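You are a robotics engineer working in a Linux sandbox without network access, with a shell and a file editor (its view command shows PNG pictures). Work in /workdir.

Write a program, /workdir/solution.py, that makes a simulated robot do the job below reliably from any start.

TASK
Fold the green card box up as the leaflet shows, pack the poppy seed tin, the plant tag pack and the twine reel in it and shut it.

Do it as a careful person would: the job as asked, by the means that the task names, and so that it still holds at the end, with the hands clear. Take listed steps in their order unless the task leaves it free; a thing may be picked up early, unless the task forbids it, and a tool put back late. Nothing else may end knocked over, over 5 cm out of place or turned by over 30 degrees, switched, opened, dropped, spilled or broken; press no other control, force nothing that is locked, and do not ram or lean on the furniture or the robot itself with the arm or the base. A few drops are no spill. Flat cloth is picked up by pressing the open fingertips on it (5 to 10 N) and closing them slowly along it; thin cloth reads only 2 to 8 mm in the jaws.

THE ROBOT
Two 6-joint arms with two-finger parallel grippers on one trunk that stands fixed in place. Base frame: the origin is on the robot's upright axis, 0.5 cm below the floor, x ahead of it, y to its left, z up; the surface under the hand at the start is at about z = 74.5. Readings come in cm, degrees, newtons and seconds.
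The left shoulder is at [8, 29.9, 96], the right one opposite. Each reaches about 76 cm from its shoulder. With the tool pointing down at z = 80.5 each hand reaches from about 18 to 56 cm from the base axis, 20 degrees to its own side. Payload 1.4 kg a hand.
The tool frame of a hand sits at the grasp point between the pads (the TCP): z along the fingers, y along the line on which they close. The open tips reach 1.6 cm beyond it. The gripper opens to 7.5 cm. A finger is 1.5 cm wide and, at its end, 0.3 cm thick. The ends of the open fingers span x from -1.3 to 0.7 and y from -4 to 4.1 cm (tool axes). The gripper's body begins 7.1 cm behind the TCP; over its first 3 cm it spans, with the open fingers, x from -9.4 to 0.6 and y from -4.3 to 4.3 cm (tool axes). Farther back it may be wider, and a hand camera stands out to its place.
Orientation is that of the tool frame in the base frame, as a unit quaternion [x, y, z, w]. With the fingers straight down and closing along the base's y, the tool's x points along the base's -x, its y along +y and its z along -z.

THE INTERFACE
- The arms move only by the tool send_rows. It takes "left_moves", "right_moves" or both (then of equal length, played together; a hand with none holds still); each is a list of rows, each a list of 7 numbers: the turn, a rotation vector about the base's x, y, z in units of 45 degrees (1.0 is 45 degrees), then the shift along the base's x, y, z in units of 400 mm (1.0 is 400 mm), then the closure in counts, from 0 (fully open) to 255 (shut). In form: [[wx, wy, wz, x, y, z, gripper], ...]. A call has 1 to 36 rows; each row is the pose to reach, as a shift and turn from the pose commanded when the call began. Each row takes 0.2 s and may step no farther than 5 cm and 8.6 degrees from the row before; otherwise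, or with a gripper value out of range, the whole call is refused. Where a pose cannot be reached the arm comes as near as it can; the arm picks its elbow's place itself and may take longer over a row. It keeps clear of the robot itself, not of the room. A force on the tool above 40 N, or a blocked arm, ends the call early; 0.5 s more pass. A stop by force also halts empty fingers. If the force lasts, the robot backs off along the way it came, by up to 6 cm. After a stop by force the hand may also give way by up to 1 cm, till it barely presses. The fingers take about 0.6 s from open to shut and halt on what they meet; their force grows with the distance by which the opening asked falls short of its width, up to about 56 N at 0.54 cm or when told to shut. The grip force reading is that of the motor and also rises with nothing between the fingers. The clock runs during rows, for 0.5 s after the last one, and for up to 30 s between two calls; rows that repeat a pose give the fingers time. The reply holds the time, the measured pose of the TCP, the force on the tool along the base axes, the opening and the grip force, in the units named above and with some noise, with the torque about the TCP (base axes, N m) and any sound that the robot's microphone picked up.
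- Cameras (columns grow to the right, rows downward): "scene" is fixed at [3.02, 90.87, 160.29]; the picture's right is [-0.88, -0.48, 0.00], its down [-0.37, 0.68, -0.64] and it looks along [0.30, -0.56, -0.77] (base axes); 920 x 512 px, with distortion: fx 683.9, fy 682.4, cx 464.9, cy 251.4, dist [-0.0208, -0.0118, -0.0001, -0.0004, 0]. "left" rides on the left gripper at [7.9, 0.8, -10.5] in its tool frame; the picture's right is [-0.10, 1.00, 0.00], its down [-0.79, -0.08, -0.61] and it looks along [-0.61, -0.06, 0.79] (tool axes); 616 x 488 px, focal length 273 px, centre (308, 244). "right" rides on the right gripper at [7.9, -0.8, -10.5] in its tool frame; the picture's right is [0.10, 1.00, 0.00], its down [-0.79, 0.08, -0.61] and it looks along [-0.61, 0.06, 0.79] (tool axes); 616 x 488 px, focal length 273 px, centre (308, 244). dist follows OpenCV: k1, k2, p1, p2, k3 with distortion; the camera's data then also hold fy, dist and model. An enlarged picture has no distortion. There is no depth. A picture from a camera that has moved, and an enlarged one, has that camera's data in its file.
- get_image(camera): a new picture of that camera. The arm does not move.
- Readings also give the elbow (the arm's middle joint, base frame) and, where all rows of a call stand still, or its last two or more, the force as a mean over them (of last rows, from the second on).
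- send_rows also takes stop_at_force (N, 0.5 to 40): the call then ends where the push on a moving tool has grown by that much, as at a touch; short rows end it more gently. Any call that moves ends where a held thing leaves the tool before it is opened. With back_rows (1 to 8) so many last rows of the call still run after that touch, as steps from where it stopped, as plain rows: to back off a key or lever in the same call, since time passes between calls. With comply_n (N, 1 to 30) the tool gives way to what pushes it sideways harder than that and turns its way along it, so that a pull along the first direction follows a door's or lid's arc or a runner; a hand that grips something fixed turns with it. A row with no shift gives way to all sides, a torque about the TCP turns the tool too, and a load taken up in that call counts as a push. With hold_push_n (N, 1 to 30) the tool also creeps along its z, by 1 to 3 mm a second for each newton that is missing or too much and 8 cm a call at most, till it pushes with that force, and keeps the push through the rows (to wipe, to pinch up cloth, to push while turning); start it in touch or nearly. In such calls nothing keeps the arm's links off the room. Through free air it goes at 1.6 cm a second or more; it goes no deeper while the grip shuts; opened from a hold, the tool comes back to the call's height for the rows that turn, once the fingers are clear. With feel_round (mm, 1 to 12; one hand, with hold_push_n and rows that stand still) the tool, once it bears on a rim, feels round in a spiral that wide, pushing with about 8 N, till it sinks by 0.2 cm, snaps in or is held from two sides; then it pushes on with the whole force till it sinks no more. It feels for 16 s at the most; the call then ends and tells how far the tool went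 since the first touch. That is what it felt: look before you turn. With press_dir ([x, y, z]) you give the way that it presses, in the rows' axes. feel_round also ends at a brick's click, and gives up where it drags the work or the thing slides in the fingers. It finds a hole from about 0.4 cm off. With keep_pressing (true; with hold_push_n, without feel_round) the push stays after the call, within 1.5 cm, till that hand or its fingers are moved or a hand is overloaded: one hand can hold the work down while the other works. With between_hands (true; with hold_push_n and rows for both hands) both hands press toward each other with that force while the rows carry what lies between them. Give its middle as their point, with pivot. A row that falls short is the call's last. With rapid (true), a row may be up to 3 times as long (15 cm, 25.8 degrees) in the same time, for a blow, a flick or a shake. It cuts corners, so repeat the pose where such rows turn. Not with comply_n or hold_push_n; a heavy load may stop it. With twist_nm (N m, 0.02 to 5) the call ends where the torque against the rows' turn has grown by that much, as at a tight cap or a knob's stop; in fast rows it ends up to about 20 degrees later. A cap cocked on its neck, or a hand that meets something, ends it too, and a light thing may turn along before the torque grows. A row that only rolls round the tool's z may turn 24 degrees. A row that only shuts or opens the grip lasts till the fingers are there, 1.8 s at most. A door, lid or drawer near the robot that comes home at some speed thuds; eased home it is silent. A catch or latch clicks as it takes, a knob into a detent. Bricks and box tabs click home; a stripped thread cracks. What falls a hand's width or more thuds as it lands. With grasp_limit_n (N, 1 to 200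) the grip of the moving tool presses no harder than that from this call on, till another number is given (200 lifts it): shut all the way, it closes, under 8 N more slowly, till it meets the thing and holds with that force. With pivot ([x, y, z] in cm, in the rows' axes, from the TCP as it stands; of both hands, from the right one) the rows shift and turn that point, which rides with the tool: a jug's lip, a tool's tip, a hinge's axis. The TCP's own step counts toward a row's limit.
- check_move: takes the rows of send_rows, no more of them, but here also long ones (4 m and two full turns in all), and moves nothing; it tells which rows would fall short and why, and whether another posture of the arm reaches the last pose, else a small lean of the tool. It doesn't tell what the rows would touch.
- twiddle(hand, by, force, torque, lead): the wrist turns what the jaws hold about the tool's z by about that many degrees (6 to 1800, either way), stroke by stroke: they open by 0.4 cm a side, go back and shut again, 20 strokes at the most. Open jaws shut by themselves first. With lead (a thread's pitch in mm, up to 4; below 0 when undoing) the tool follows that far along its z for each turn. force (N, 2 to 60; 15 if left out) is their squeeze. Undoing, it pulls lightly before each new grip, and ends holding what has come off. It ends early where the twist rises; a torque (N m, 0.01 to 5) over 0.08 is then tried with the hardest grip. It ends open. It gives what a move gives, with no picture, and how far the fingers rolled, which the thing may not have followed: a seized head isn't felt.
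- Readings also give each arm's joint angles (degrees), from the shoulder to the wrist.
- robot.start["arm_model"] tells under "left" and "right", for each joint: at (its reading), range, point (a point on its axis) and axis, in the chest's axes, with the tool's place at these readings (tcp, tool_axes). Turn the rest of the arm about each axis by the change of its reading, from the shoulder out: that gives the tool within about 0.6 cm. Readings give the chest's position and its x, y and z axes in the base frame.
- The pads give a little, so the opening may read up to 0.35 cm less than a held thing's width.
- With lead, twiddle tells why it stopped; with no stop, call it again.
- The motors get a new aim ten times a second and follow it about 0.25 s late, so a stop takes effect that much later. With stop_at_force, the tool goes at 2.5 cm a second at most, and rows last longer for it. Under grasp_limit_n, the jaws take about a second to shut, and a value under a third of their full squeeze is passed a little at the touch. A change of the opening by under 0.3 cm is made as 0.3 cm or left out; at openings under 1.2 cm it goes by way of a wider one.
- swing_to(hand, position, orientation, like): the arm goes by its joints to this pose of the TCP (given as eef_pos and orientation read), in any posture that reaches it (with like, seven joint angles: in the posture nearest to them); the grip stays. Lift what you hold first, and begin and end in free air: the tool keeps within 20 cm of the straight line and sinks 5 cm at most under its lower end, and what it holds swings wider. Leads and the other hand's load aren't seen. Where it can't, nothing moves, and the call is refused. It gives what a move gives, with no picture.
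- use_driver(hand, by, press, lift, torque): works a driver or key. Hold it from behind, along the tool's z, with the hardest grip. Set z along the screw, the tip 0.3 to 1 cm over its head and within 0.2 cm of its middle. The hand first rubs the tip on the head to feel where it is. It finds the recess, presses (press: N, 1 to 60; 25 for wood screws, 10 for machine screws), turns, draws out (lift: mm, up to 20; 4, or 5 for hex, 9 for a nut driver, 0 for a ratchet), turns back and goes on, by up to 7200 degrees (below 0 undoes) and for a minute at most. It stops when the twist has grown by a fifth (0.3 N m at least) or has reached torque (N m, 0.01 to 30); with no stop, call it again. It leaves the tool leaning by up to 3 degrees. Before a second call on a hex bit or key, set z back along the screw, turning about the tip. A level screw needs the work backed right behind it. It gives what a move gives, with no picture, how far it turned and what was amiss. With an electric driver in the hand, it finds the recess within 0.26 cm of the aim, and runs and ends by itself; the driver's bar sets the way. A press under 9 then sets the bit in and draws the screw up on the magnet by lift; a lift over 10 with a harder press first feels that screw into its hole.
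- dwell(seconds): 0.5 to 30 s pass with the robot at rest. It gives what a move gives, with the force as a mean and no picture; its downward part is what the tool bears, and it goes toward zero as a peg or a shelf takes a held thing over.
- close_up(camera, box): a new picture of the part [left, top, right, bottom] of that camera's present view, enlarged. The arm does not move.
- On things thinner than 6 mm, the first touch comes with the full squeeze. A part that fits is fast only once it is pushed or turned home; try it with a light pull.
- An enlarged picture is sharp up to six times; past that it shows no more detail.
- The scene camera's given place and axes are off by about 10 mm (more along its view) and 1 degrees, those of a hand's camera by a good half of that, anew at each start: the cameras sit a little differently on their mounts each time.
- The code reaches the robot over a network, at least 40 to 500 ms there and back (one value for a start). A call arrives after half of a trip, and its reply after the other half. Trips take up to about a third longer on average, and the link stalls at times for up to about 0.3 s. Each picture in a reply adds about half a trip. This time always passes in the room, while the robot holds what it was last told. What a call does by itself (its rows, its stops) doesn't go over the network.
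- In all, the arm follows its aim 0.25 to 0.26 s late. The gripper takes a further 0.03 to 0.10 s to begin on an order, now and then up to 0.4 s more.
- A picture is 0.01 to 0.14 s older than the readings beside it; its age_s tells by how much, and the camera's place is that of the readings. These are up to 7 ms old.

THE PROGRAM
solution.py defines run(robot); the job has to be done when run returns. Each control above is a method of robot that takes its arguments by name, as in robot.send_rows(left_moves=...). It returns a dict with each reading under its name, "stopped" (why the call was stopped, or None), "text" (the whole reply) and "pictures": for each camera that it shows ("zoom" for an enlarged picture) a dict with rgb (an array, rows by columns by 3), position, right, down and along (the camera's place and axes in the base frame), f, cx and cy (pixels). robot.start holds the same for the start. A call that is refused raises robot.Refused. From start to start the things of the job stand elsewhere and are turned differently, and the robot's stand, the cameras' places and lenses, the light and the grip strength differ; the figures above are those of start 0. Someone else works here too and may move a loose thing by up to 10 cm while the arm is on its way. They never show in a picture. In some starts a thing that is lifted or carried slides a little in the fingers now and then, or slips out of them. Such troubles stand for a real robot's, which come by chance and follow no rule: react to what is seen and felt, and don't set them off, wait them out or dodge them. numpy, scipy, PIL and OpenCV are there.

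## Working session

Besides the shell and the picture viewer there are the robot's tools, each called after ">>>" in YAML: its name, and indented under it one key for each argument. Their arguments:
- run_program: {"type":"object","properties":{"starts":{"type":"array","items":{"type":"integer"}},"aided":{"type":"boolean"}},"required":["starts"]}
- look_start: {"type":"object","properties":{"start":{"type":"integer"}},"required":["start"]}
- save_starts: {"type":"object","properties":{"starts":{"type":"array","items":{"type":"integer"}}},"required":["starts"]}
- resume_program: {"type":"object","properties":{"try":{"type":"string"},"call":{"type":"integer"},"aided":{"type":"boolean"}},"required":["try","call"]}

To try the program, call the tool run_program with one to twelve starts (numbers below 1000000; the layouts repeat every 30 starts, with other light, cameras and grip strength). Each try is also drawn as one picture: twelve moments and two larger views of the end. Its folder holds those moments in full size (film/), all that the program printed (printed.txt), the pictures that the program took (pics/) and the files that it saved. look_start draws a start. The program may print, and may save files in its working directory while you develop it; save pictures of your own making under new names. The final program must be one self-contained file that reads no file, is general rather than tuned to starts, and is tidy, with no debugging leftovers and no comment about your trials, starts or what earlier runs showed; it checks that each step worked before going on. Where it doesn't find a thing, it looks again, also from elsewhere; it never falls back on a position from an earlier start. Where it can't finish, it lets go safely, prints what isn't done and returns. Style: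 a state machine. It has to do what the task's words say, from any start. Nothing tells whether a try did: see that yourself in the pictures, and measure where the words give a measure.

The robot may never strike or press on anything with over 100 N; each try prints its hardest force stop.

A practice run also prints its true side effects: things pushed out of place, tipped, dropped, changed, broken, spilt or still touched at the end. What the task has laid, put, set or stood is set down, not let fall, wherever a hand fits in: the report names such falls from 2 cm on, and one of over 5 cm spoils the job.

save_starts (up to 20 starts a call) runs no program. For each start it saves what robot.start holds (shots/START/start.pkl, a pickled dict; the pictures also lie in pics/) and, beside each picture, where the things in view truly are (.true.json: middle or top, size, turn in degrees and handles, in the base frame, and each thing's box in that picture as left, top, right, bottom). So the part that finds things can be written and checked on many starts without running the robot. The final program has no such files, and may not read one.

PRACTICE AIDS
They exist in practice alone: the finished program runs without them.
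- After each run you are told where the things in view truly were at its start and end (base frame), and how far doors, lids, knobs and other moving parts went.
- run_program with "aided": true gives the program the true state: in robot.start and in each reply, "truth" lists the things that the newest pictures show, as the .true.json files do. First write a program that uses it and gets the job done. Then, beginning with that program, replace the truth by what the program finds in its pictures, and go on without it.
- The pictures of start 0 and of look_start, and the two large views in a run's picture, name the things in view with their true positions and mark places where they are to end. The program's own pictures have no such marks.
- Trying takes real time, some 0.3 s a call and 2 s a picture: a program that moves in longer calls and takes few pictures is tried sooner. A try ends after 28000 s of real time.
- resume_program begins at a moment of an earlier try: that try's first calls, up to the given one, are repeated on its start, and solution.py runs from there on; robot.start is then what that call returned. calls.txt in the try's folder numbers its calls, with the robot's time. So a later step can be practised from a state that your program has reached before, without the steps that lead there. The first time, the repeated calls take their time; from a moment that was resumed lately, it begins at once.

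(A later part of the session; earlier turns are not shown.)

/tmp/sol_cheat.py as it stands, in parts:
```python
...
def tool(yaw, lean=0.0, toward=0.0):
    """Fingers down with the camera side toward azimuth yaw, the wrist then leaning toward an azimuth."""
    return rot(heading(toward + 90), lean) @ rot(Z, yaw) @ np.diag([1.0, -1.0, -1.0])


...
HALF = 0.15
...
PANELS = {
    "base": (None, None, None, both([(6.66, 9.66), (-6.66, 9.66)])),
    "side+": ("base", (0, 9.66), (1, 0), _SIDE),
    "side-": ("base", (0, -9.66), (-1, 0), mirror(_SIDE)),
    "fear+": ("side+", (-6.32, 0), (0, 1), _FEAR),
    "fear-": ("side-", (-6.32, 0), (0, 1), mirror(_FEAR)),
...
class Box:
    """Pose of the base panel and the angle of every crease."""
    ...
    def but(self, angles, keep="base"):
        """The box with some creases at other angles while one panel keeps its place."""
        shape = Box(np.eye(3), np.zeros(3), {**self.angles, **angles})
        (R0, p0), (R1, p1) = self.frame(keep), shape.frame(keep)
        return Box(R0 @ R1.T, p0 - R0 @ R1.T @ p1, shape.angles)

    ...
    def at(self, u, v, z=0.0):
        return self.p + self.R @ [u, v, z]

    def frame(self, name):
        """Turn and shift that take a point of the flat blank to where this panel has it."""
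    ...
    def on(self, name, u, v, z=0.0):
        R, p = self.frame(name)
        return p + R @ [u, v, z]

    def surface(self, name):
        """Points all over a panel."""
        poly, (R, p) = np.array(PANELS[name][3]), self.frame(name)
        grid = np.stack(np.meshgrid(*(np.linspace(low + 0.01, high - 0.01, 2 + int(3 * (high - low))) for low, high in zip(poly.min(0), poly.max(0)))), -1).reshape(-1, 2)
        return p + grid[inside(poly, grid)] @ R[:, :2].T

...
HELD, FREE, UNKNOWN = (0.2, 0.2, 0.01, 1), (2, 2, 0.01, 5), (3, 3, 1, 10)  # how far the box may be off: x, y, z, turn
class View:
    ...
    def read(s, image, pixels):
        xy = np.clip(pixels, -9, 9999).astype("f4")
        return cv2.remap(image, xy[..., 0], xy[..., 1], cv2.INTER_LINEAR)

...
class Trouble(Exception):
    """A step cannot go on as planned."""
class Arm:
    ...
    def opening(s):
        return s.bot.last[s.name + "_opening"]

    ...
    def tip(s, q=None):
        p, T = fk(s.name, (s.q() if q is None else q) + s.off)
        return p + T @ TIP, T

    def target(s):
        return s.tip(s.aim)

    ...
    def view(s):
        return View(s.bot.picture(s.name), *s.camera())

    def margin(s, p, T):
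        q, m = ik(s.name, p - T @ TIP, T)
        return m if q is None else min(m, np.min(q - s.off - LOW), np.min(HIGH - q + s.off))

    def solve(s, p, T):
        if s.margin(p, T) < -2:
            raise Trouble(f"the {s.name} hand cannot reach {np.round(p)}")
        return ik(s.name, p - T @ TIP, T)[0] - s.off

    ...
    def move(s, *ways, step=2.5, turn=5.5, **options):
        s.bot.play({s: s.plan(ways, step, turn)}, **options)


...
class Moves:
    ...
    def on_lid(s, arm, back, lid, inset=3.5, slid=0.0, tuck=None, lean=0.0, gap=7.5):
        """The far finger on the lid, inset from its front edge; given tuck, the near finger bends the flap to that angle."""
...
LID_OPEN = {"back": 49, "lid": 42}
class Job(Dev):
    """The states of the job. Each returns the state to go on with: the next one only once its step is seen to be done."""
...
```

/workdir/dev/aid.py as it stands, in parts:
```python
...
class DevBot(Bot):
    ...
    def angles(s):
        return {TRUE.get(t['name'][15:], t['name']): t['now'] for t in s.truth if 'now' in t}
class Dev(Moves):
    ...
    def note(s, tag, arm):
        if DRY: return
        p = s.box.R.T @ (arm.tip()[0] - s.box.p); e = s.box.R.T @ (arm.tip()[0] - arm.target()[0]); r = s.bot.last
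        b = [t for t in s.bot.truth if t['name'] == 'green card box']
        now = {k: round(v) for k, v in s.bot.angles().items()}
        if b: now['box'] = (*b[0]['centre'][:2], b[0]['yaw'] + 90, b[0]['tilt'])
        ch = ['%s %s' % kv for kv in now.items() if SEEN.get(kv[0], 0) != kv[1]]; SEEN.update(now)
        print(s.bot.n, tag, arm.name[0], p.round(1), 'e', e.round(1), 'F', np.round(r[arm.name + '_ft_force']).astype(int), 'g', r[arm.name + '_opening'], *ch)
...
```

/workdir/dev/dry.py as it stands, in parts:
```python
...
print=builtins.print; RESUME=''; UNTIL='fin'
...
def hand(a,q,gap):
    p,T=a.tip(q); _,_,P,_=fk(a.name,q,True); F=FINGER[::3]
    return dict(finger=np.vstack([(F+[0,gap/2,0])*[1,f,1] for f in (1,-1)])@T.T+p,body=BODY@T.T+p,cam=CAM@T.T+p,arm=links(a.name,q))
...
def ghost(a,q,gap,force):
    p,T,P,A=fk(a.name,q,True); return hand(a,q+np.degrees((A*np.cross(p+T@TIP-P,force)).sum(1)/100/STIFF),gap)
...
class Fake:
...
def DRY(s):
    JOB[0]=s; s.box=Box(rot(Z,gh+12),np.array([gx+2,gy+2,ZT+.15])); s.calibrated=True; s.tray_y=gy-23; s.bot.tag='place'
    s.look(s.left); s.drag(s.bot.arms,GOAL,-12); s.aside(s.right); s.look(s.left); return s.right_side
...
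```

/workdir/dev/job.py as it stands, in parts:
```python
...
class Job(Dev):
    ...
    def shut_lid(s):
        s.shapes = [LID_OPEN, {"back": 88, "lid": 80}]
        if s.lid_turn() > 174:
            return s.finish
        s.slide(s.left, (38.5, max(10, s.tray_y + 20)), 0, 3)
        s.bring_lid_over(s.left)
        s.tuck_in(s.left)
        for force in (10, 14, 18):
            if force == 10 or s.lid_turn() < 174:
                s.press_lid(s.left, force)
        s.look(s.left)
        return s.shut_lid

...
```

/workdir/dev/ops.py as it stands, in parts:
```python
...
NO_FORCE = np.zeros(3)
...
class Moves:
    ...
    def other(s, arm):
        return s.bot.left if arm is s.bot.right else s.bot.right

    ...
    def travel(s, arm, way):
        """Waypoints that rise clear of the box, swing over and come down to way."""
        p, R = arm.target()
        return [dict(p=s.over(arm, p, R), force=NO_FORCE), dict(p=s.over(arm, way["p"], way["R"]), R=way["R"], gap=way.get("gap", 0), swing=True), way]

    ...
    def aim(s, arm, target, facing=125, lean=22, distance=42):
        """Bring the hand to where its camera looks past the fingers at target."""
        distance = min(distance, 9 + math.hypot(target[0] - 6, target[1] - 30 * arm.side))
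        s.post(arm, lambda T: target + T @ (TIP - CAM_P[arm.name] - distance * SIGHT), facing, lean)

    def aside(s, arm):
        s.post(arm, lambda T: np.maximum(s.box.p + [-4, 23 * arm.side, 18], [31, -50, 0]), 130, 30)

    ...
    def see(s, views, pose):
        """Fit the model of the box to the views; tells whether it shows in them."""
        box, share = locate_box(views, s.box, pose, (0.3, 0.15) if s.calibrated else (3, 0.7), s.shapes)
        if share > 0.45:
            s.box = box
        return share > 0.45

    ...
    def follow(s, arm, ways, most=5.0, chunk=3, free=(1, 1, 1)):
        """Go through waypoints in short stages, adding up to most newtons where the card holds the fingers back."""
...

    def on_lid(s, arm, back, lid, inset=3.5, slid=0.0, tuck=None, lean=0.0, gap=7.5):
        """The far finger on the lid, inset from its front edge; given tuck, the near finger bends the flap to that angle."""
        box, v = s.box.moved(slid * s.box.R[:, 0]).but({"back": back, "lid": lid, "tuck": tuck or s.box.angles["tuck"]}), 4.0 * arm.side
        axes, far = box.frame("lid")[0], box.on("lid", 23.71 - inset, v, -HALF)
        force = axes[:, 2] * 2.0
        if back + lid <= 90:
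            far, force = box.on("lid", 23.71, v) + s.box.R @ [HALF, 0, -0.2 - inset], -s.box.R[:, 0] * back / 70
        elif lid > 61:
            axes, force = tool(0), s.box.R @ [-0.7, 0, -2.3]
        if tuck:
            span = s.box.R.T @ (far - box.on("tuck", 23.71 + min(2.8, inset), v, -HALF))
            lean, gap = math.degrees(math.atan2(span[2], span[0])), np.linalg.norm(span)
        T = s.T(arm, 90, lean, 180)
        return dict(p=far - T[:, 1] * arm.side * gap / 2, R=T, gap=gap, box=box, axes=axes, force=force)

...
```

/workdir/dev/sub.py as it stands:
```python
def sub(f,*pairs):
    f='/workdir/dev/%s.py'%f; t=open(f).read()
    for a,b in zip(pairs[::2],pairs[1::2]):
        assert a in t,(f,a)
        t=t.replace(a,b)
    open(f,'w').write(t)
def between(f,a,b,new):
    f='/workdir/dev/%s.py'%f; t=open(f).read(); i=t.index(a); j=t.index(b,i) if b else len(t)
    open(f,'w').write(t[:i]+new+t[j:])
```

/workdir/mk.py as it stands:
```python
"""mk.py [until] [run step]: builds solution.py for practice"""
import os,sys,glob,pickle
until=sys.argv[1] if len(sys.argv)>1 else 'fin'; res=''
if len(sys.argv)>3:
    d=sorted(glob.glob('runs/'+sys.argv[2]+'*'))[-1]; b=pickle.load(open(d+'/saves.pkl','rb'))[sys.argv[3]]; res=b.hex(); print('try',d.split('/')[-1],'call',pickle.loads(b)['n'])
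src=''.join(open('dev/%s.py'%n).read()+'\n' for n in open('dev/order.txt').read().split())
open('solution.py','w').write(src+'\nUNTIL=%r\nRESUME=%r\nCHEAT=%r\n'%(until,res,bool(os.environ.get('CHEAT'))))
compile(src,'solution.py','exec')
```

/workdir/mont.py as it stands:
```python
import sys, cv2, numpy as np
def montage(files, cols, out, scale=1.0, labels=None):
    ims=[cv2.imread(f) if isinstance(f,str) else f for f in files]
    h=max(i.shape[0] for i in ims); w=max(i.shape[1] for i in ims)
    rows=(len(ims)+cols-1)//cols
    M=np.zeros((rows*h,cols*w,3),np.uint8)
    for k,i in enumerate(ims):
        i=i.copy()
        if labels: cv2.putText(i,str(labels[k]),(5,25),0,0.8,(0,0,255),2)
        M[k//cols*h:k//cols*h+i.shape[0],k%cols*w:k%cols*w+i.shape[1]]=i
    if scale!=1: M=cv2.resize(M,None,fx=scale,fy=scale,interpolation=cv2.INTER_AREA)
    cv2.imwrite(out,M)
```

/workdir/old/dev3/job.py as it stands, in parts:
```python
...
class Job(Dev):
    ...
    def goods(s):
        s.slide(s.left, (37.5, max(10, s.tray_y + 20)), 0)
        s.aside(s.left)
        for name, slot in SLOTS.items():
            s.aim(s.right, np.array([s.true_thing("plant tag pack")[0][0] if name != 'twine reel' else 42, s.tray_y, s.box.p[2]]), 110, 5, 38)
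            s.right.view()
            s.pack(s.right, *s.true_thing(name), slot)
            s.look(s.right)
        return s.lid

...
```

```bash
cd /workdir; cat /tmp/dryall.txt | cut -c1-220; awk '{print $1,$2,$3,$4,$5,$7}' /tmp/dryall.err | paste - - - | head -40
```

```text
find_tray box/leaf 3:0.4
place_blank l/leaf 20:-1.0 | r/tray 9:1.2,20:1.3,6:1.3,12:1.3+2 | r/plate 5:0.5,3:0.9 | box/leaf 3:0.6 | box/tray 13:0.1
left_side l/leaf 20:0.8
left_back_ear box/tray 5:0.4,23:0.5,7:0.6,13:0.7+2 | l/leaf 2:0.7
left_wing l/leaf 2:0.8
right_wing l/plate 4:1.3,5:1.3,8:1.3,7:1.3+25
pack_tin r/tray 18:-2.1,27:-2.0 | l/tray 28:-2.1,8:-2.1,9:-2.1,16:-2.1+23
pack_tags l/tray 4:-2.1,25:-2.1,0:-2.0,3:-2.0+7 | r/tray 21:-2.1,7:-2.0,10:-2.0,11:-2.0+14
pack_reel l/tray 0:-2.0,25:-2.0,4:-2.0 | r/tray 1:-2.1,13:-2.1,11:-2.1,17:-2.1+22
shut_lid r/tray 0:0.8,2:0.8,6:0.8,25:0.8+1 | l/plate 4:0.5,5:0.6,8:0.6,7:0.7+25
19 FAIL find_tray the poppy seed tin is not to be seen ['find_tray', 'spot'] [34.8 25.5 74.6]
4 tin l 10 1.8 1.5	0 tin l 10 1.8 1.5	4 tags l 0 1.8 1.5
0 tags l 0 1.8 1.6	4 reel l 20 1.8 1.8	0 reel l 10 1.8 1.7
1 tin l 15 1.8 1.6	5 tin l 10 1.8 1.5	1 tags r 10 1.8 1.7
5 tags r 30 1.8 1.8	1 reel r 25 1.8 1.6	5 reel r 30 1.8 1.6
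2 tin l 0 1.8 1.5	6 tin l 10 1.8 1.4	2 tags r 10 1.8 1.7
6 tags l 5 1.8 1.7	2 reel r 10 1.8 1.5	6 reel r 10 1.8 1.5
3 tin l 0 1.8 1.4	7 tin l 10 1.8 1.5	3 tags l 10 1.8 1.7
7 tags r 25 1.8 1.7	3 reel r 15 1.8 1.6	7 reel r 30 1.8 1.6
12 tin l 15 1.8 1.6	8 tin l 10 1.8 1.5	12 tags r 10 1.8 1.6
8 tags r 30 1.8 1.8	8 reel r 30 1.8 1.6	12 reel r 10 1.8 1.5
9 tin l 0 1.8 1.4	13 tin l 10 1.8 1.5	9 tags l 10 1.8 1.6
13 tags l 10 1.8 1.5	9 reel r 10 1.8 1.5	13 reel r 25 1.8 1.6
10 tin l 15 1.8 1.6	14 tin l 20 1.8 1.6	10 tags r 5 1.8 1.7
14 tags r 10 1.8 1.7	10 reel r 10 1.8 1.5	14 reel r 10 1.8 1.5
11 tin l 10 1.8 1.5	15 tin l 10 1.8 1.4	11 tags r 10 1.8 1.5
15 tags l 10 1.8 1.7	11 reel r 10 1.8 1.5	15 reel r 10 1.8 1.5
20 tin l 0 1.8 1.3	16 tin l 0 1.8 1.4	16 tags l 10 1.8 1.5
20 tags l 5 1.8 1.6	16 reel r 15 1.8 1.5	20 reel r 10 1.8 1.5
17 tin l 10 1.8 1.5	21 tin l 10 1.8 1.5	17 tags l 10 1.8 1.6
21 tags r 5 1.8 1.5	21 reel r 10 1.8 1.5	17 reel r 20 1.8 1.6
22 tin l 10 1.8 1.5	18 tin r 25 1.8 1.7	22 tags r 10 1.8 1.6
18 tags r 5 1.8 1.6	22 reel r 10 1.8 1.5	18 reel r 10 1.8 1.5
24 tin l 10 1.8 1.4	23 tin l 10 1.8 1.5	24 tags r 5 1.8 1.7
23 tags r 10 1.8 1.7	24 reel r 10 1.8 1.5	23 reel r 15 1.8 1.6
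25 tin l 0 1.8 1.4	28 tin l 20 1.8 1.6	25 tags l 0 1.8 1.6
28 tags r 10 1.8 1.7	25 reel l 5 1.8 1.5	28 reel r 10 1.8 1.5
26 tin l 15 1.8 1.6	26 tags r 10 1.8 1.6	29 tin l 10 1.8 1.5
29 tags r 10 1.8 1.5	26 reel r 10 1.8 1.5	29 reel r 10 1.8 1.5
27 tin r 25 1.8 1.7	27 tags r 10 1.8 1.7	27 reel r 15 1.8 1.6
```

```bash
cd /workdir; sed -n '/== back_wall 1/,/== left_wing 1/p;/== shut_lid 1/,$p' runs/081_start15/notes.txt | cut -c1-170; grep -E "TEXT|CHECK|GRIP|GOODS|land|grip |put " runs/081_start15/notes.txt | cut -c1-150
```

```text
== back_wall 1 437 t 510.4
443 pinch l [2.1 9.7 2.1] e [-0.4  0.  -0.4] F [0 0 1] g 0.22 side+ 90 bear- 92
448 tilt l [2.8 9.6 3.6] e [ 1.3 -0.1 -0.9] F [-4  0  4] g 0.2 back 29 bear- 90 bear+ 89 box (35.1, 12.3, -2.0, 29)
450 down l [4.3 9.9 4. ] e [1.3 0.2 1. ] F [0 2 9] g 0.22 back 23 box (36.8, 12.7, -1.0, 13)
458 LOOK 15 0.77 [36.5 13.2] 0 err [-0.2 -0.1] -0.2 front 81/89 back 17/18
== back_wall 2 458 t 556.7
462 pinch l [2.  9.9 2. ] e [-0.5  0.2 -0.6] F [1 1 0] g 0.2 back 18 lid -2 box (37.0, 12.8, -1.0, 0)
467 tilt l [ 0.7 10.   5.4] e [0.2 0.2 0.9] F [-3  0  8] g 0.2 side+ 91 back 75 lid 0 box (35.6, 12.8, 0.0, 75)
469 down l [ 0.7 10.1  2.1] e [-1.3  0.4 -0.9] F [-3  0  9] g 0.22 back 35 box (35.7, 13.2, -1.0, 0)
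477 LOOK 16 0.80 [35.5 13.6] 0 err [-0.3 -0.1] 0.1 front 81/89 back 33/34
== back_wall 3 477 t 602.7
== left_wing 1 477 t 602.7
== shut_lid 1 677 t 926.6
695 up 41 3.4 l [-2.9  3.9 11.4] e [-0.  -0.1  0. ] F [ 5 -2  1] g 7.4 inner 88 top 91 front 90 back 85 bear+ 90 lid 41 box (38.1, 10.3, -1.0, 1)
706 LOOK 26 0.57 [34.5 11.4] 6 err [-0.3  0.4] -3.7 fear- 84/90 top 85/91 back 62/91 lid 83/48
706 free 49 4.5 l [-2.6  3.5  9.4] e [ 0.8 -0.2  0.6] F [4 1 4] g 7.45 front 89 back 91 lid 48 tuck 75 box (34.7, 10.4, 5.0, 0)
708 bend l [0.6 4.1 8.1] e [0.1 0.1 0.3] F [-2  0  3] g 3.83 back 84 lid 68 tuck 134 box (36.4, 11.2, 5.0, 0)
712 down l [1.1 4.2 6.1] e [0.  0.2 0.1] F [-2  1  5] g 3.85 back 86 bear+ 89 wing+ 93 lid 79 tuck 132 box (37.7, 11.5, 5.0, 0)
714 open l [-3.7  4.   6. ] e [ 0.2  0.  -0.1] F [-1  2  2] g 6.07 back 88 bear+ 90 lid 84 tuck 93 box (37.7, 11.4, 5.0, 0)
715 LOOK 27 0.69 [37.6 12.4] 6 err [0.3 0.6] 2.0 fear- 83/90 front 98/89 back 87/88 lid 86/84
717 home l [-4.5  3.9  5. ] e [-0.3 -0.1  0.1] F [ 1  0 17] g 6.07 back 90 lid 90 tuck 91 box (36.9, 12.0, 7.0, 0)
719 out l [-4.7  4.1  6.4] e [-0.8  0.1 -0.4] F [-1 -1 -2] g 6.07 back 87 bear+ 89 lid 88 tuck 90
720 LOOK 28 0.68 [37.  13.3] 7 err [0.5 1. ] 1.0 fear+ 83/90 fear- 84/90 front 99/89 back 75/87 lid 105/88
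726 LOOK 29 0.78 [36.6 12.5] 8 err [ 0.  -0.1] 0.2 fear- 82/90 front 100/89 top 78/91 back 89/87 lid 94/88
== shut_lid 2 726 t 982.9
== finish 1 726 t 982.9
END {'place_blank': 3, 'back_wall': 3} finish
14 GOODS [1.  2.9] reel [  4.9 -26.5] e[-1.1  0.4]  tin [-12.4 -28.7] e[-0.9 -0.4] pack [ -3.6 -27.4] e[-0.9  0.1]
69 GOODS [1.  3.2] reel [  8.9 -24.5] e[-0.  -0.1]  tin [ -8.6 -23.4] e[ 0.2 -0.5] pack [  0.2 -23.8] e[ 0.1 -0.2]
TEXT 342 ['heard: click, click']
577 GOODS [1.  3.3] reel [  8.6 -19.7] e[ 0. -0.]  tin [ -8.9 -19.4] e[ 0.3 -0.4] pack [ -0.1 -19.4] e[ 0.2 -0.1]
GRIP left 10 1.8 yaw 106 1.5 yaw -158 [2.8 4.5 0.3]
582 GOODS [1.  1.8]  tin [ -8.6 -19.8] e[ 0.6 -0.8]
586 land l [ -8.9 -19.4   1. ] e [-0.3  0.3  0.7] F [-2  5  4] g 7.45 box (38.3, 10.3, -1.0, 0)
588 grip l [ -8.8 -19.8   1. ] e [-0.3 -0.1  0.7] F [-1  2  4] g 4.81
594 put l [2.8 4.5 0.6] e [-0.2  0.1  0.3] F [0 1 6] g 4.79
607 GOODS [1.  2.1]  tin [2.7 4.3] e[0. 0.]
612 GOODS [0.  2.8] reel [  9.2 -19.8] e[-0.  -0.1] pack [  0.4 -19.5] e[-0.2 -0. ]
GRIP right 10 1.8 yaw -90 1.5 yaw -90 [-2.3  0.2  0.3]
617 GOODS [0.  2.9] pack [  0.8 -19.6] e[ 0.3 -0.2]
621 land r [  0.6 -19.7   0.4] e [-0.3 -0.4  0.1] F [ 0 -1  3] g 6.26
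623 grip r [  0.7 -19.7   0.4] e [-0.2 -0.4  0.1] F [-1 -1  3] g 3.64
629 put r [-2.2  0.1  0.6] e [ 0.1 -0.1  0.3] F [1 1 3] g 3.2
642 GOODS [0.9 3.5] reel [ 10.3 -20.1] e[ 0.6 -0.6]  tin [2.6 4.3] e[-0.  -0.3] pack [-2.   0.2] e[ 0.1 -0.4]
647 GOODS [0.  2.3] reel [  9.9 -19.6] e[ 0.2 -0.1] pack [-2.2  0. ] e[-0.1 -0.6]
GRIP right 10 1.8 yaw -108 1.4 yaw 167 [ 2.8 -4.2  0.3]
652 GOODS [0.  1.6] reel [  9.9 -19.6] e[ 0.2 -0.1]
656 land r [  9.6 -19.7   0.4] e [-0.2 -0.3  0.1] F [-2 -1  5] g 6.8 box (38.2, 10.3, -1.0, 0)
658 grip r [  9.6 -19.6   0.4] e [-0.3 -0.2  0.1] F [-5 -2  2] g 4.23
664 put r [ 2.6 -4.5  0.4] e [-0.1 -0.2  0.1] F [-3 -4  3] g 4.18
677 GOODS [1.  3.4] reel [ 3.4 -5.2] e[ 0.2 -0.4]  tin [2.7 4.2] e[ 0.1 -0.4] pack [-2.   0.4] e[ 0.1 -0.1]
```

```bash
cd /workdir; cat last.py; ls runs/081_start15/pics | tail -12; ls runs/081_start15/film
```

```text
import sys,glob
from mont import *
d=sys.argv[1] if '/' in sys.argv[1] else sorted(glob.glob('runs/'+sys.argv[1]+'*'))[-1]
f=sorted(glob.glob(d+'/pics/*.png'))
sel=eval('f['+sys.argv[2]+']') if ':' in sys.argv[2] else [f[int(i)] for i in sys.argv[2].split(',')]
montage(sel,int(sys.argv[3]) if len(sys.argv)>3 else 3,'m.png',float(sys.argv[4]) if len(sys.argv)>4 else 1,[x.split('/')[-1][:-4] for x in sel])
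731_left.json
731_left.png
761_right.json
761_right.png
770_right.json
770_right.png
775_right.json
775_right.png
780_left.json
780_left.png
781_right.json
781_right.png
00_0s.png
01_31s.png
02_74s.png
03_112s.png
04_157s.png
05_219s.png
06_309s.png
07_429s.png
08_606s.png
09_727s.png
10_858s.png
11_989s.png
```

```bash
cd /workdir; python3 last.py 081_start15 -5,-4,-2,-1 2 1
```

```text
(no output)
```

View /workdir/m.png

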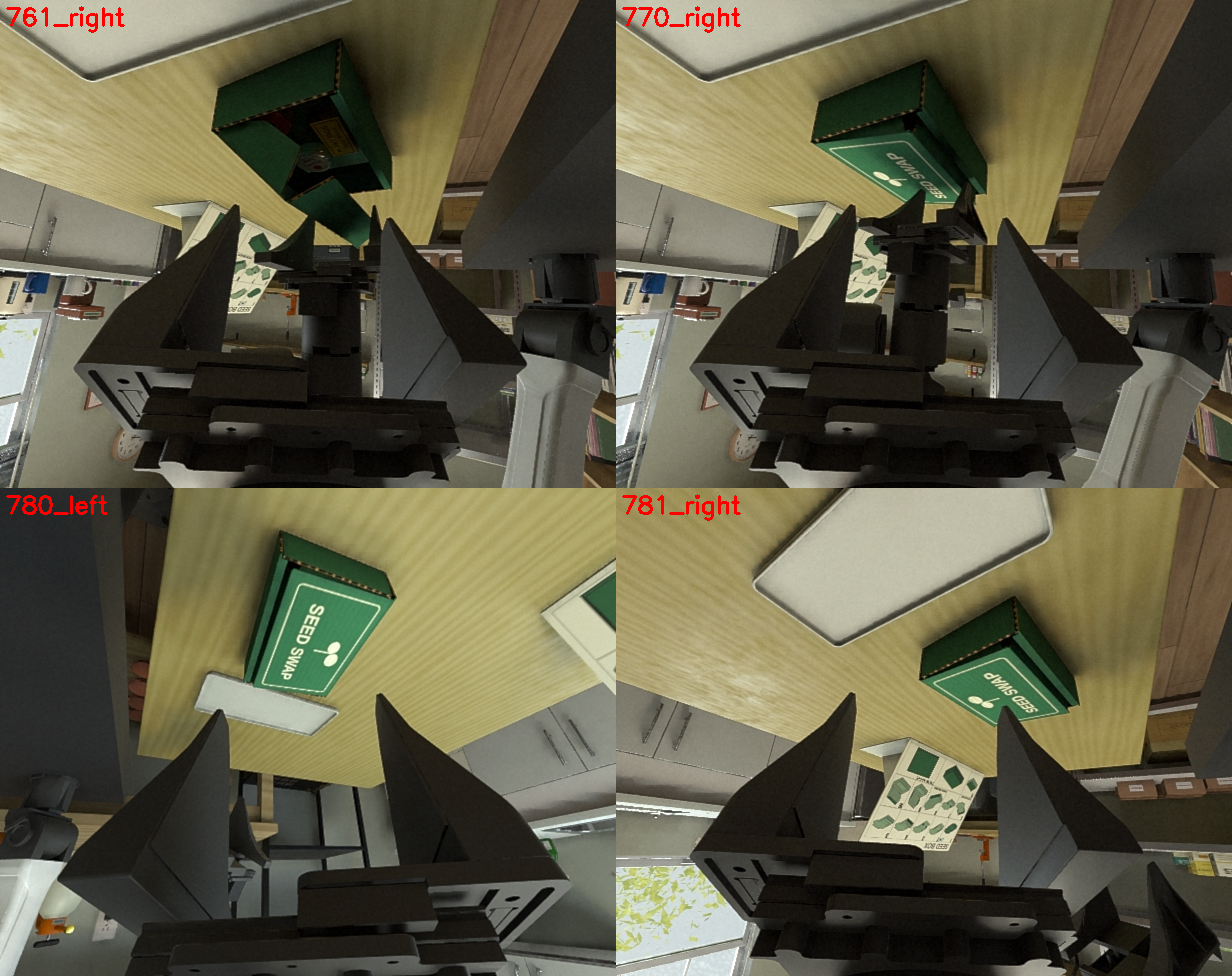

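```bash
cd /workdir; sed -n 13,109p dev/dry.py | cut -c1-260
```

```text
CAM=np.vstack([ball((8.6,0,-11.4),2.2),caps((-1.4,0,-13),(8,0,-12),.7,8)])-TIP
SPH=np.load('dev/spheres.npy')[:15]; SPTS=[np.vstack([ball(x[1:4],x[4],70) for x in SPH if x[0]==k]) for k in range(4)]
SPTS=[P[np.min([np.linalg.norm(P-x[1:4],axis=1)-x[4] for x in SPH if x[0]==k],0)>-.01] for k,P in enumerate(SPTS)]
def links(h,q):
    p,T,P,A=fk(h,q,True); out=[SPTS[3]@T.T+p]
    for k,(a,b) in enumerate(((1,2),(2,3),(3,4))):
        x=P[b]-P[a]; x/=np.linalg.norm(x); out.append(SPTS[k]@np.array([x,A[1],np.cross(x,A[1])])+P[b])
    return np.vstack(out)
def hand(a,q,gap):
    p,T=a.tip(q); _,_,P,_=fk(a.name,q,True); F=FINGER[::3]
    return dict(finger=np.vstack([(F+[0,gap/2,0])*[1,f,1] for f in (1,-1)])@T.T+p,body=BODY@T.T+p,cam=CAM@T.T+p,arm=links(a.name,q))
GRID={}
for n,(_,_,_,poly) in PANELS.items():
    poly=np.array(poly); g=np.array([(u,v) for u in np.arange(poly[:,0].min()+.01,poly[:,0].max(),.5) for v in np.arange(poly[:,1].min()+.01,poly[:,1].max(),.5)])
    e=np.vstack([a+(b-a)*np.linspace(0,1,2+int(np.linalg.norm(b-a)/.4))[:,None] for a,b in zip(poly,np.roll(poly,-1,0))])
    g=np.vstack([g[inside(poly,g)],e]); GRID[n]=np.c_[g,0*g[:,0]]
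RES={}; JOB=[None]
def put(k,v):
    d=RES.setdefault(JOB[0].bot.tag,{}); d[k]=min(d.get(k,99),v)
def ghost(a,q,gap,force):
    p,T,P,A=fk(a.name,q,True); return hand(a,q+np.degrees((A*np.cross(p+T@TIP-P,force)).sum(1)/100/STIFF),gap)
def planned(bot,a,row,w):
    s=JOB[0]; o=bot.left if a is bot.right else bot.right; box=w.get('box',s.box)
    H={a:hand(a,row[0],row[1]),o:hand(o,o.aim,o.gap)}
    for k1,P1 in H[bot.left].items():
        t=cKDTree(P1)
        for k2,P2 in H[bot.right].items():
            d=t.query(P2,distance_upper_bound=4)[0].min()
            if d<3: put('L'+k1+'/R'+k2,d)
    G=ghost(a,*row); t=cKDTree(np.vstack(list(G.values())))
    for k,O in (('ghost/real',H[o]),('ghost/ghost',ghost(o,o.aim,o.gap,o.force))):
        d=t.query(np.vstack(list(O.values())),distance_upper_bound=4)[0].min()
        if d<3: put(k,d)
    H[a]['g']=t.data
    if row[0][2]>155: put('-q3',-row[0][2])
    put('ik'+a.name[0],a.margin(*a.tip(row[0])))
    for n,g in GRID.items():
        R,p=box.frame(n); t=cKDTree(g@R.T+p)
        for h in H:
            for k,P in H[h].items():
                if k=='g': continue
                d=t.query(P,distance_upper_bound=3)[0].min()
                if d<(.55 if k=='finger' else 1.5) and not (k=='finger' and n=='base'): put(h.name[0]+'.'+k+'/'+n,d)
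    for k,P in H[a].items():
        if k not in ('finger','g') and P[:,2].min()-ZT<4: put(a.name[0]+'.'+k+'/table',P[:,2].min()-ZT)
        d=np.maximum(P[:,0]-14,np.maximum(P[:,2]-91,80-P[:,2])).min()
        if d<3.5: put(a.name[0]+'.'+k+'/plate',d)
        Q=P[(P[:,1]<box.p[1]-18.5)&(P[:,1]>box.p[1]-29)]
        if len(Q) and k!='g' and Q[:,2].min()<ZT+4.5: put(a.name[0]+'.'+k+'/goods',Q[:,2].min()-ZT-2.4)
        Q=P[(P[:,1]>box.p[1]+14)&(P[:,2]<ZT+25)]
        if len(Q): put('-far',-(Q[:,0]-.5*(Q[:,2]-ZT)-box.p[0]).max())
Bot.planned=planned
import os
REC={}
if os.environ.get('REC'):
    def planned(bot,a,row,w):
        s=JOB[0]; box=w.get('box',s.box); d=REC.setdefault(bot.tag,dict(left=[],right=[],box=[],pose=None)); d['pose']=(s.box.R,s.box.p)
        if 'box' not in w: return
        d[a.name].append(np.vstack(list(hand(a,row[0],row[1]).values())+list(ghost(a,*row).values())))
        d['box'].append(np.vstack([g@box.frame(n)[0].T+box.frame(n)[1] for n,g in GRID.items() if n!='base' and abs(box.frame(n)[0][2,2]-1)+abs(box.frame(n)[1][2]-box.p[2])>.02]+[np.zeros((1,3))]))
    Bot.planned=planned; Moves.hold=lambda s,*a,**k: None; Moves.let_go=lambda s,*a,**k: None
class Fake:
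    Refused=KeyError
    def __init__(s): s.start=dict(S,truth=[]); s.st=dict(S,text=''); s.cmd={h:(np.array(S[h+'_eef_pos']),Rot.from_quat(S[h+'_orientation']).as_matrix()) for h in SIDE}; s.t=0
    def send_rows(s,**k):
        for h in SIDE:
            rows=k.get(h+'_moves')
            if not rows: continue
            assert len(rows)<=36
            p0,R0=s.cmd[h]; p,R=p0,R0
            for r in rows:
                p1=p0+40*np.array(r[3:6]); R1=rotv(np.array(r[:3])*np.pi/4)@R0
                assert np.linalg.norm(p1-p)<5 and np.degrees(np.linalg.norm(logr(R1@R.T)))<8.6
                p,R=p1,R1
            s.cmd[h]=(p,R); q,m=ik(h,p,R); s.st[h+'_joint angles']=np.insert(q,2,0); s.st[h+'_opening']=max(.2,7.5*(1-r[6]/255))
            n=len(rows)
        s.t+=n*.2+.8; return dict(s.st)
    def check_move(s,**k): return dict(text='')
    def dwell(s,seconds): s.t+=seconds; return dict(s.st)
    def get_image(s,camera): return dict(s.st,pictures={camera:S['pictures'][camera]})
    def close_up(s,camera,box): return dict(pictures={'zoom':S['pictures'][camera]})
def DRY(s):
    JOB[0]=s; s.box=Box(rot(Z,gh+12),np.array([gx+2,gy+2,ZT+.15])); s.calibrated=True; s.tray_y=gy-23; s.bot.tag='place'
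    s.look(s.left); s.drag(s.bot.arms,GOAL,-12); s.aside(s.right); s.look(s.left); return s.right_side
f=Fake()
try:
    with contextlib.redirect_stdout(io.StringIO()): run(f)
except Trouble as e: import traceback; print('FAIL',JOB[0].bot.tag,e,[f.name for f in traceback.extract_tb(e.__traceback__)],JOB[0].box.p)
show=False
for k,d in RES.items():
    show=show or len(sys.argv)<5 or k==sys.argv[4]
    if show: print(k,' '.join('%s %.1f'%kv for kv in d.items()))
print('time',round(f.t))

if os.environ.get('REC'):
    thin=lambda L: np.unique(np.round(np.vstack(L)*2)/2,axis=0) if L else np.zeros((1,3))
    pickle.dump({k:dict(pose=d['pose'],**{n:thin(d[n]) for n in ('left','right','box')}) for k,d in REC.items()},open('/tmp/rec_%s.pkl'%os.environ['REC'],'wb'))
```

```bash
cd /workdir; cat > dev/lidclear.py <<'E'
import sys; A=sys.argv[1:]; sys.argv=['',0,0,0]
src=open('dev/dry.py').read(); exec(src[:src.index('def DRY(s)')])
s=Job(DevBot(Fake())); JOB[0]=s
base={**dict.fromkeys(PANELS,90.),'base':0,'tuck':78,'wing+':94,'wing-':92}
for y in (10,20):
  s.box=Box(np.eye(3),np.array([39.5,y,ZT+.15]),base)
  for post,v in (((125,55,125),7.5),((125,55,125),8.3),((110,58,110),8.3),((140,58,140),8.3),((100,60,100),8.3),((60,55,120),8.3),((180,55,125),8.3)):
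    T=s.T(s.right,*post); p=s.box.at(-6.2,-v,4.85)-T@[.45,0,-.6]
    m=s.right.margin(p,T)
    if m<0: print(y,post,'no reach',m); continue
    q=s.right.solve(p,T); H=hand(s.right,q,0); G=ghost(s.right,q,0,-15*Z); tH=cKDTree(np.vstack(list(H.values()))); tG=cKDTree(np.vstack(list(G.values())))
    out=[]
    for b,l,t in ((90,43,None),(90,55,None),(90,64,None),(88,68,100),(86,76,105),(86,80,105),(86,86,None)):
        w=s.on_lid(s.left,b,l,3.5,0,t); ql=s.left.solve(w['p'],w['R']); L=np.vstack(list(hand(s.left,ql,w['gap']).values()))
        out.append('%d: %.1f/%.1f %.1f'%(l,tH.query(L)[0].min(),tG.query(L)[0].min(),min(tH.query(w['box'].surface(n))[0].min() for n in ('tuck','lid','wing-'))))
    P=tH.data
    print(y,post,v,'m%.0f'%m,'pl %.1f'%np.maximum(P[:,0]-14,np.maximum(P[:,2]-91,80-P[:,2])).min(),'low %.1f'%(P[:,2].min()-ZT),' | '.join(out))
E
OMP_NUM_THREADS=1 python3 dev/lidclear.py
```

```text
10 (125, 55, 125) 7.5 m34 pl 4.7 low 3.3 43: 1.3/7.7 1.5 | 55: 0.7/7.3 0.7 | 64: 0.7/7.1 0.2 | 68: 0.4/6.9 0.3 | 76: 0.5/6.2 0.5 | 80: 0.7/5.5 0.5 | 86: 0.5/6.7 0.1
10 (125, 55, 125) 8.3 m33 pl 4.7 low 3.3 43: 1.8/8.5 2.1 | 55: 1.3/8.1 1.3 | 64: 1.4/7.9 0.4 | 68: 1.0/7.7 0.5 | 76: 1.3/6.7 0.5 | 80: 1.3/6.0 0.5 | 86: 1.1/7.2 0.1
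10 (110, 58, 110) 8.3 m33 pl 5.5 low 2.6 43: 3.3/10.2 2.1 | 55: 2.4/10.0 1.5 | 64: 2.3/9.2 0.5 | 68: 2.3/8.2 0.4 | 76: 2.3/7.2 0.7 | 80: 2.2/6.6 0.6 | 86: 2.2/7.6 0.1
10 (140, 58, 140) 8.3 m31 pl 3.0 low 2.6 43: 1.4/7.7 2.5 | 55: 1.2/7.0 1.3 | 64: 1.0/6.9 0.4 | 68: 0.5/6.5 0.5 | 76: 1.1/6.4 0.5 | 80: 1.2/5.9 0.4 | 86: 0.6/6.9 0.1
10 (100, 60, 100) 8.3 m35 pl 7.3 low 2.1 43: 3.7/11.2 2.0 | 55: 3.2/9.9 1.3 | 64: 3.1/9.0 0.6 | 68: 3.1/8.1 0.4 | 76: 3.1/7.2 0.8 | 80: 3.1/6.7 0.6 | 86: 3.1/7.6 0.1
10 (60, 55, 120) 8.3 m27 pl 2.1 low 4.5 43: 4.0/9.5 4.2 | 55: 2.5/8.7 2.3 | 64: 2.1/8.3 0.8 | 68: 1.9/8.1 1.2 | 76: 0.9/7.6 0.9 | 80: 0.6/7.6 0.8 | 86: 1.3/8.4 0.2
10 (180, 55, 125) 8.3 m32 pl 4.4 low 4.5 43: 7.1/11.7 2.3 | 55: 6.5/11.5 1.4 | 64: 6.0/11.4 0.9 | 68: 5.6/11.4 0.9 | 76: 5.1/10.6 0.5 | 80: 4.9/10.1 0.2 | 86: 5.4/11.4 0.1
20 (125, 55, 125) 7.5 m29 pl 4.7 low 3.3 43: 1.3/8.0 1.5 | 55: 0.7/7.4 0.7 | 64: 0.7/7.1 0.2 | 68: 0.4/6.9 0.3 | 76: 0.5/6.8 0.5 | 80: 0.7/6.8 0.5 | 86: 0.5/6.9 0.1
20 (125, 55, 125) 8.3 m30 pl 4.7 low 3.3 43: 1.8/8.7 2.1 | 55: 1.3/8.2 1.3 | 64: 1.4/7.8 0.4 | 68: 1.0/7.7 0.5 | 76: 1.3/7.6 0.5 | 80: 1.3/7.5 0.5 | 86: 1.1/7.7 0.1
20 (110, 58, 110) 8.3 m30 pl 5.9 low 2.6 43: 3.3/10.6 2.1 | 55: 2.4/10.2 1.5 | 64: 2.3/9.9 0.5 | 68: 2.3/9.9 0.4 | 76: 2.3/9.1 0.7 | 80: 2.2/8.5 0.6 | 86: 2.2/9.8 0.1
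20 (140, 58, 140) 8.3 m30 pl 3.3 low 2.6 43: 1.4/8.1 2.5 | 55: 1.2/7.3 1.3 | 64: 1.0/6.8 0.4 | 68: 0.5/6.7 0.5 | 76: 1.1/6.1 0.5 | 80: 1.2/6.1 0.4 | 86: 0.6/6.9 0.1
20 (100, 60, 100) 8.3 m30 pl 7.8 low 2.1 43: 3.7/11.4 2.0 | 55: 3.2/11.2 1.3 | 64: 3.1/11.2 0.6 | 68: 3.1/10.2 0.4 | 76: 3.1/9.2 0.8 | 80: 3.1/8.7 0.6 | 86: 3.1/9.9 0.1
20 (60, 55, 120) 8.3 m31 pl 2.3 low 4.5 43: 4.0/10.1 4.2 | 55: 2.5/9.1 2.3 | 64: 2.1/8.7 0.8 | 68: 1.9/8.5 1.2 | 76: 0.9/7.8 0.9 | 80: 0.6/7.5 0.8 | 86: 1.3/8.2 0.2
20 (180, 55, 125) 8.3 m31 pl 4.4 low 4.5 43: 7.1/12.1 2.3 | 55: 6.5/11.7 1.4 | 64: 6.0/11.5 0.9 | 68: 5.6/11.3 0.9 | 76: 5.1/11.3 0.5 | 80: 4.9/11.3 0.2 | 86: 5.4/11.3 0.1
```

```bash
cd /workdir; python3 - <<'E'
s=open('dev/lidclear.py').read()
a=s.index('  for post,v in'); b=s.index('    m=s.right')
s=s[:a]+'''  for post,v in (((180,55,90),8.3),((180,45,90),8.3),((180,35,90),8.3),((180,55,100),8.3),((170,55,100),8.3),((195,50,100),8.3),((0,55,90),8.3),((20,55,100),8.3)):
    T=s.T(s.right,*post); p=s.box.at(-6.45,-v,5.1)
'''+s[b:]
open('dev/lidclear.py','w').write(s)
E
OMP_NUM_THREADS=1 python3 dev/lidclear.py
```

```text
10 (180, 55, 90) 8.3 m31 pl 8.5 low 5.0 43: 8.7/13.8 1.9 | 55: 8.1/13.0 1.0 | 64: 7.7/12.3 0.9 | 68: 7.2/11.0 0.9 | 76: 6.4/10.2 0.9 | 80: 6.0/9.8 0.8 | 86: 6.8/10.7 0.1
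10 (180, 45, 90) 8.3 m29 pl 8.5 low 5.1 43: 7.1/11.1 1.2 | 55: 6.4/10.9 0.8 | 64: 6.0/10.8 0.6 | 68: 5.9/9.8 0.6 | 76: 5.6/9.0 0.5 | 80: 5.3/8.6 0.4 | 86: 5.8/9.5 0.1
10 (180, 35, 90) 8.3 m27 pl 8.5 low 5.1 43: 5.5/8.2 0.4 | 55: 4.8/8.1 0.4 | 64: 4.4/7.8 0.3 | 68: 4.2/7.3 0.3 | 76: 4.2/7.0 0.2 | 80: 4.2/7.0 0.1 | 86: 4.2/7.1 0.1
10 (180, 55, 100) 8.3 m33 pl 6.7 low 5.0 43: 8.6/14.0 2.2 | 55: 8.0/13.6 1.4 | 64: 7.5/12.8 1.3 | 68: 7.1/11.5 1.2 | 76: 6.3/10.6 1.1 | 80: 5.8/10.3 0.8 | 86: 6.8/11.2 0.1
10 (170, 55, 100) 8.3 m33 pl 7.0 low 4.9 43: 7.3/13.4 2.0 | 55: 7.0/12.6 1.5 | 64: 6.9/11.8 1.2 | 68: 6.9/11.2 1.1 | 76: 6.3/10.5 0.9 | 80: 5.8/10.1 0.6 | 86: 6.1/10.4 0.3
10 (195, 50, 100) 8.3 m33 pl 6.9 low 5.0 43: 7.8/13.7 2.4 | 55: 7.2/12.8 1.4 | 64: 6.9/12.0 1.1 | 68: 6.5/10.8 1.3 | 76: 5.8/10.0 1.1 | 80: 5.5/9.7 0.9 | 86: 6.6/10.6 0.2
10 (0, 55, 90) no reach -9.51797373959451
10 (20, 55, 100) 8.3 m14 pl 3.2 low 5.0 43: 8.0/13.1 3.8 | 55: 7.0/12.7 2.5 | 64: 6.5/12.4 1.6 | 68: 5.9/12.1 1.3 | 76: 5.1/12.1 1.2 | 80: 4.7/11.4 1.0 | 86: 5.6/12.2 0.3
20 (180, 55, 90) 8.3 m27 pl 8.5 low 5.0 43: 8.7/14.1 1.9 | 55: 8.1/13.8 1.0 | 64: 7.7/13.6 0.9 | 68: 7.2/13.1 0.9 | 76: 6.4/12.1 0.9 | 80: 6.0/11.7 0.8 | 86: 6.8/12.8 0.1
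20 (180, 45, 90) 8.3 m24 pl 8.5 low 5.1 43: 7.1/11.3 1.2 | 55: 6.4/11.0 0.8 | 64: 6.0/10.9 0.6 | 68: 5.9/11.3 0.6 | 76: 5.6/10.8 0.5 | 80: 5.3/10.4 0.4 | 86: 5.8/10.8 0.1
20 (180, 35, 90) 8.3 m22 pl 8.5 low 5.1 43: 5.5/8.1 0.4 | 55: 4.8/8.0 0.4 | 64: 4.4/8.0 0.3 | 68: 4.2/8.3 0.3 | 76: 4.2/8.5 0.2 | 80: 4.2/8.6 0.1 | 86: 4.2/7.9 0.1
20 (180, 55, 100) 8.3 m29 pl 6.7 low 5.0 43: 8.6/14.4 2.2 | 55: 8.0/13.9 1.4 | 64: 7.5/13.6 1.3 | 68: 7.1/13.6 1.2 | 76: 6.3/12.9 1.1 | 80: 5.8/12.4 0.8 | 86: 6.8/13.4 0.1
20 (170, 55, 100) 8.3 m29 pl 7.0 low 4.9 43: 7.3/13.8 2.0 | 55: 7.0/13.3 1.5 | 64: 6.9/13.1 1.2 | 68: 6.9/13.0 1.1 | 76: 6.3/12.7 0.9 | 80: 5.8/12.2 0.6 | 86: 6.1/12.8 0.3
20 (195, 50, 100) 8.3 m28 pl 6.9 low 5.0 43: 7.8/14.1 2.4 | 55: 7.2/13.5 1.4 | 64: 6.9/13.2 1.1 | 68: 6.5/13.2 1.3 | 76: 5.8/12.2 1.1 | 80: 5.5/11.7 0.9 | 86: 6.6/12.9 0.2
20 (0, 55, 90) 8.3 m2 pl 5.6 low 5.0 43: 8.8/15.0 3.5 | 55: 8.1/14.3 2.3 | 64: 7.7/14.0 1.8 | 68: 7.1/13.7 1.2 | 76: 6.2/13.6 1.2 | 80: 5.7/13.6 1.1 | 86: 6.8/13.6 0.4
20 (20, 55, 100) 8.3 m23 pl 3.6 low 5.0 43: 8.0/13.8 3.8 | 55: 7.0/13.2 2.5 | 64: 6.5/12.8 1.6 | 68: 5.9/12.4 1.3 | 76: 5.1/12.2 1.2 | 80: 4.7/12.1 1.0 | 86: 5.6/12.3 0.3
```

```bash
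cd /workdir; cat > /tmp/e.py <<'E'
from sub import *
s=open('ops.py').read()
a=s.index('    def on_lid(s'); 
s=s[:a]+'''    def on_lid(s, arm, back, lid, inset=3.5, tuck=None, lean=0.0, gap=7.5):
        """The far finger on the lid, inset from its front edge; given tuck, the near finger bends the flap to that angle."""
        box, v = s.box.but({"back": back, "lid": lid, "tuck": tuck or s.box.angles["tuck"]}), 3.0 * arm.side
        axes, far = box.frame("lid")[0], box.on("lid", 23.71 - inset, v, -HALF)
        force = axes[:, 2] * 2.0
        if back + lid <= 90:
            far, force = box.on("lid", 23.71, v) + s.box.R @ [HALF, 0, -0.2 - inset], -s.box.R[:, 0] * back / 70
        elif lid > 61:
            axes, force = tool(0), s.box.R @ [np.interp(tuck or 0, [80, 110], [-0.7, 3]), 0, -2.5]
        if tuck:
            span = s.box.R.T @ (far - box.on("tuck", 26.5, v, -HALF))
            lean, gap = math.degrees(math.atan2(span[2], span[0])), np.linalg.norm(span)
        T = s.T(arm, 90, lean, 180)
        return dict(p=far - T[:, 1] * arm.side * gap / 2, R=T, gap=gap, box=box, axes=axes, force=force)

    def lid_contact(s, arm):
        """The lid's angle and the far finger's inset, as the place of that finger tells them."""
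        p, T = arm.tip()
        u, _, z = s.box.R.T @ (p + T[:, 1] * arm.side * arm.opening() / 2 - s.box.at(6.66, 0, 4.71))
        return math.degrees(math.atan2(-u, z)), float(np.clip(12.34 - math.hypot(u, z), 2.5, 4.5))

    def hold_front_wall(s, arm):
        """Press on the end of the front wall's top, where the lid's flap passes by."""
        p = s.box.at(-6.4, arm.side * 8.2, 5.1)
        arm.move(*s.travel(arm, dict(p=p + 1.5 * Z, R=s.T(arm, 180, 55, 100), gap=0)), rest=1)
        arm.move(dict(p=p + (arm.target()[0] - arm.tip()[0]) * [0.7, 0.7, 0], force=-2 * Z, n=3), dict(force=-13 * Z, n=3), rest=1)
        s.holder = arm
        s.note("hold", arm)
        if np.linalg.norm(arm.tip()[0] - p) > 1.2:
            raise Trouble("the fingers have slipped off the front wall")

    def bring_lid_over(s, arm):
        """Push the back wall up and the lid three quarters of the way down."""
        back, lid = s.box.angles["back"], max(0, s.box.angles["lid"])
        states = [(b, lid) for b in np.arange(min(back, 89), 90, 5.0) if b + lid < 156] + [(90, th) for th in np.linspace(lid, 66, 2 + int(abs(66 - lid) / 3.5))]
        ways = [s.on_lid(arm, b, th, lean=np.interp(b + th, [30, 70], [10, 0])) for b, th in states]
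        arm.move(*s.travel(arm, dict(ways[0], p=ways[0]["p"] + s.box.R[:, 0] * 1.5, force=NO_FORCE)))
        s.follow(arm, ways, 2, 4)
        s.note("up %.0f %.1f" % s.lid_contact(arm), arm)

    def tuck_in(s, arm):
        """Bend the flap in between the fingers and lead it down behind the front wall."""
        arm.move(dict(s.on_lid(arm, 90, 66, tuck=min(60, s.box.angles["tuck"])), n=8), *[s.on_lid(arm, 90 - 5 * t, 66 + 5 * t, tuck=60 + 58 * t) for t in np.linspace(0, 1, 16)])
        s.note("bend", arm)
        s.follow(arm, [s.on_lid(arm, 85, lid, tuck=118) for lid in np.linspace(73, 82, 6)], 2, 3, (0, 0, 1))
        s.note("down", arm)
        if arm.tip()[0][2] - arm.target()[0][2] > 0.8:
            raise Trouble("the flap has caught on the front wall")
        lean, gap = math.degrees(math.acos(-arm.target()[1][2, 2])), arm.gap
        arm.move(*[s.on_lid(arm, 86, 83, lean=lean * (1 - t), gap=gap + (7.5 - gap) * t) for t in np.linspace(0, 1, 10)])
        s.note("open", arm)
        s.box = s.box.but({"back": 88, "lid": 82, "tuck": 92, "bear+": 89, "bear-": 89})

    def watch(s, arm):
        """Take the holding hand off the front wall, sideways, and turn its camera on the box."""
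        p, T = arm.target()
        s.holder = None
        arm.move(dict(force=NO_FORCE, n=2), dict(p=p + Z, n=2), dict(p=p + 2 * Z - 8 * T[:, 2]))
        s.aim(arm, s.box.p, 115, 40, 36)
        s.see([arm.view()], FREE)

    def press_lid(s, arm, force):
        """Press the lid home, then ease the finger up to see whether it stays."""
        inset = s.lid_contact(arm)[1]
        ways = [s.on_lid(arm, 89, th, inset) for th in np.linspace(77, 93, 10)]
        arm.move(*ways[3:], dict(force=-force * Z, n=4), rest=8)
        s.note("home", arm)
        arm.move(*ways[::-1], rest=3)
        s.note("out", arm)
        s.box = s.box.but({"back": 88, "lid": 93, "tuck": 86})
        s.see([s.other(arm).view()], FREE)
'''
open('ops.py','w').write(s)
sub('job',"""        s.bring_lid_over(s.left)
        s.tuck_in(s.left)
""","""        s.aside(s.left)
        s.hold_front_wall(s.right)
        s.bring_lid_over(s.left)
        s.tuck_in(s.left)
        s.watch(s.right)
""",'s.shapes = [LID_OPEN, {"back": 88, "lid": 80}]','s.shapes = [LID_OPEN, {"back": 88, "lid": 80}, {"back": 87, "lid": 88}]')
E
cd dev; PYTHONPATH=. python3 /tmp/e.py; cd ..; CHEAT=1 python3 mk.py fin; OMP_NUM_THREADS=1 python3 dev/dryall.py 0 4 18 27 | grep -E "shut|FAIL" | cut -c1-200;  python3 mk.py fin 081_start4 shut_lid
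```

```text
0 FAIL shut_lid the fingers have slipped off the front wall ['shut_lid', 'hold_front_wall'] [38.  15.  74.6]
4 FAIL shut_lid the fingers have slipped off the front wall ['shut_lid', 'hold_front_wall'] [38.  19.3 74.6]
18 FAIL shut_lid the fingers have slipped off the front wall ['shut_lid', 'hold_front_wall'] [38.  10.  74.6]
27 FAIL shut_lid the fingers have slipped off the front wall ['shut_lid', 'hold_front_wall'] [38.  10.  74.6]
try 081_start4 call 667
```

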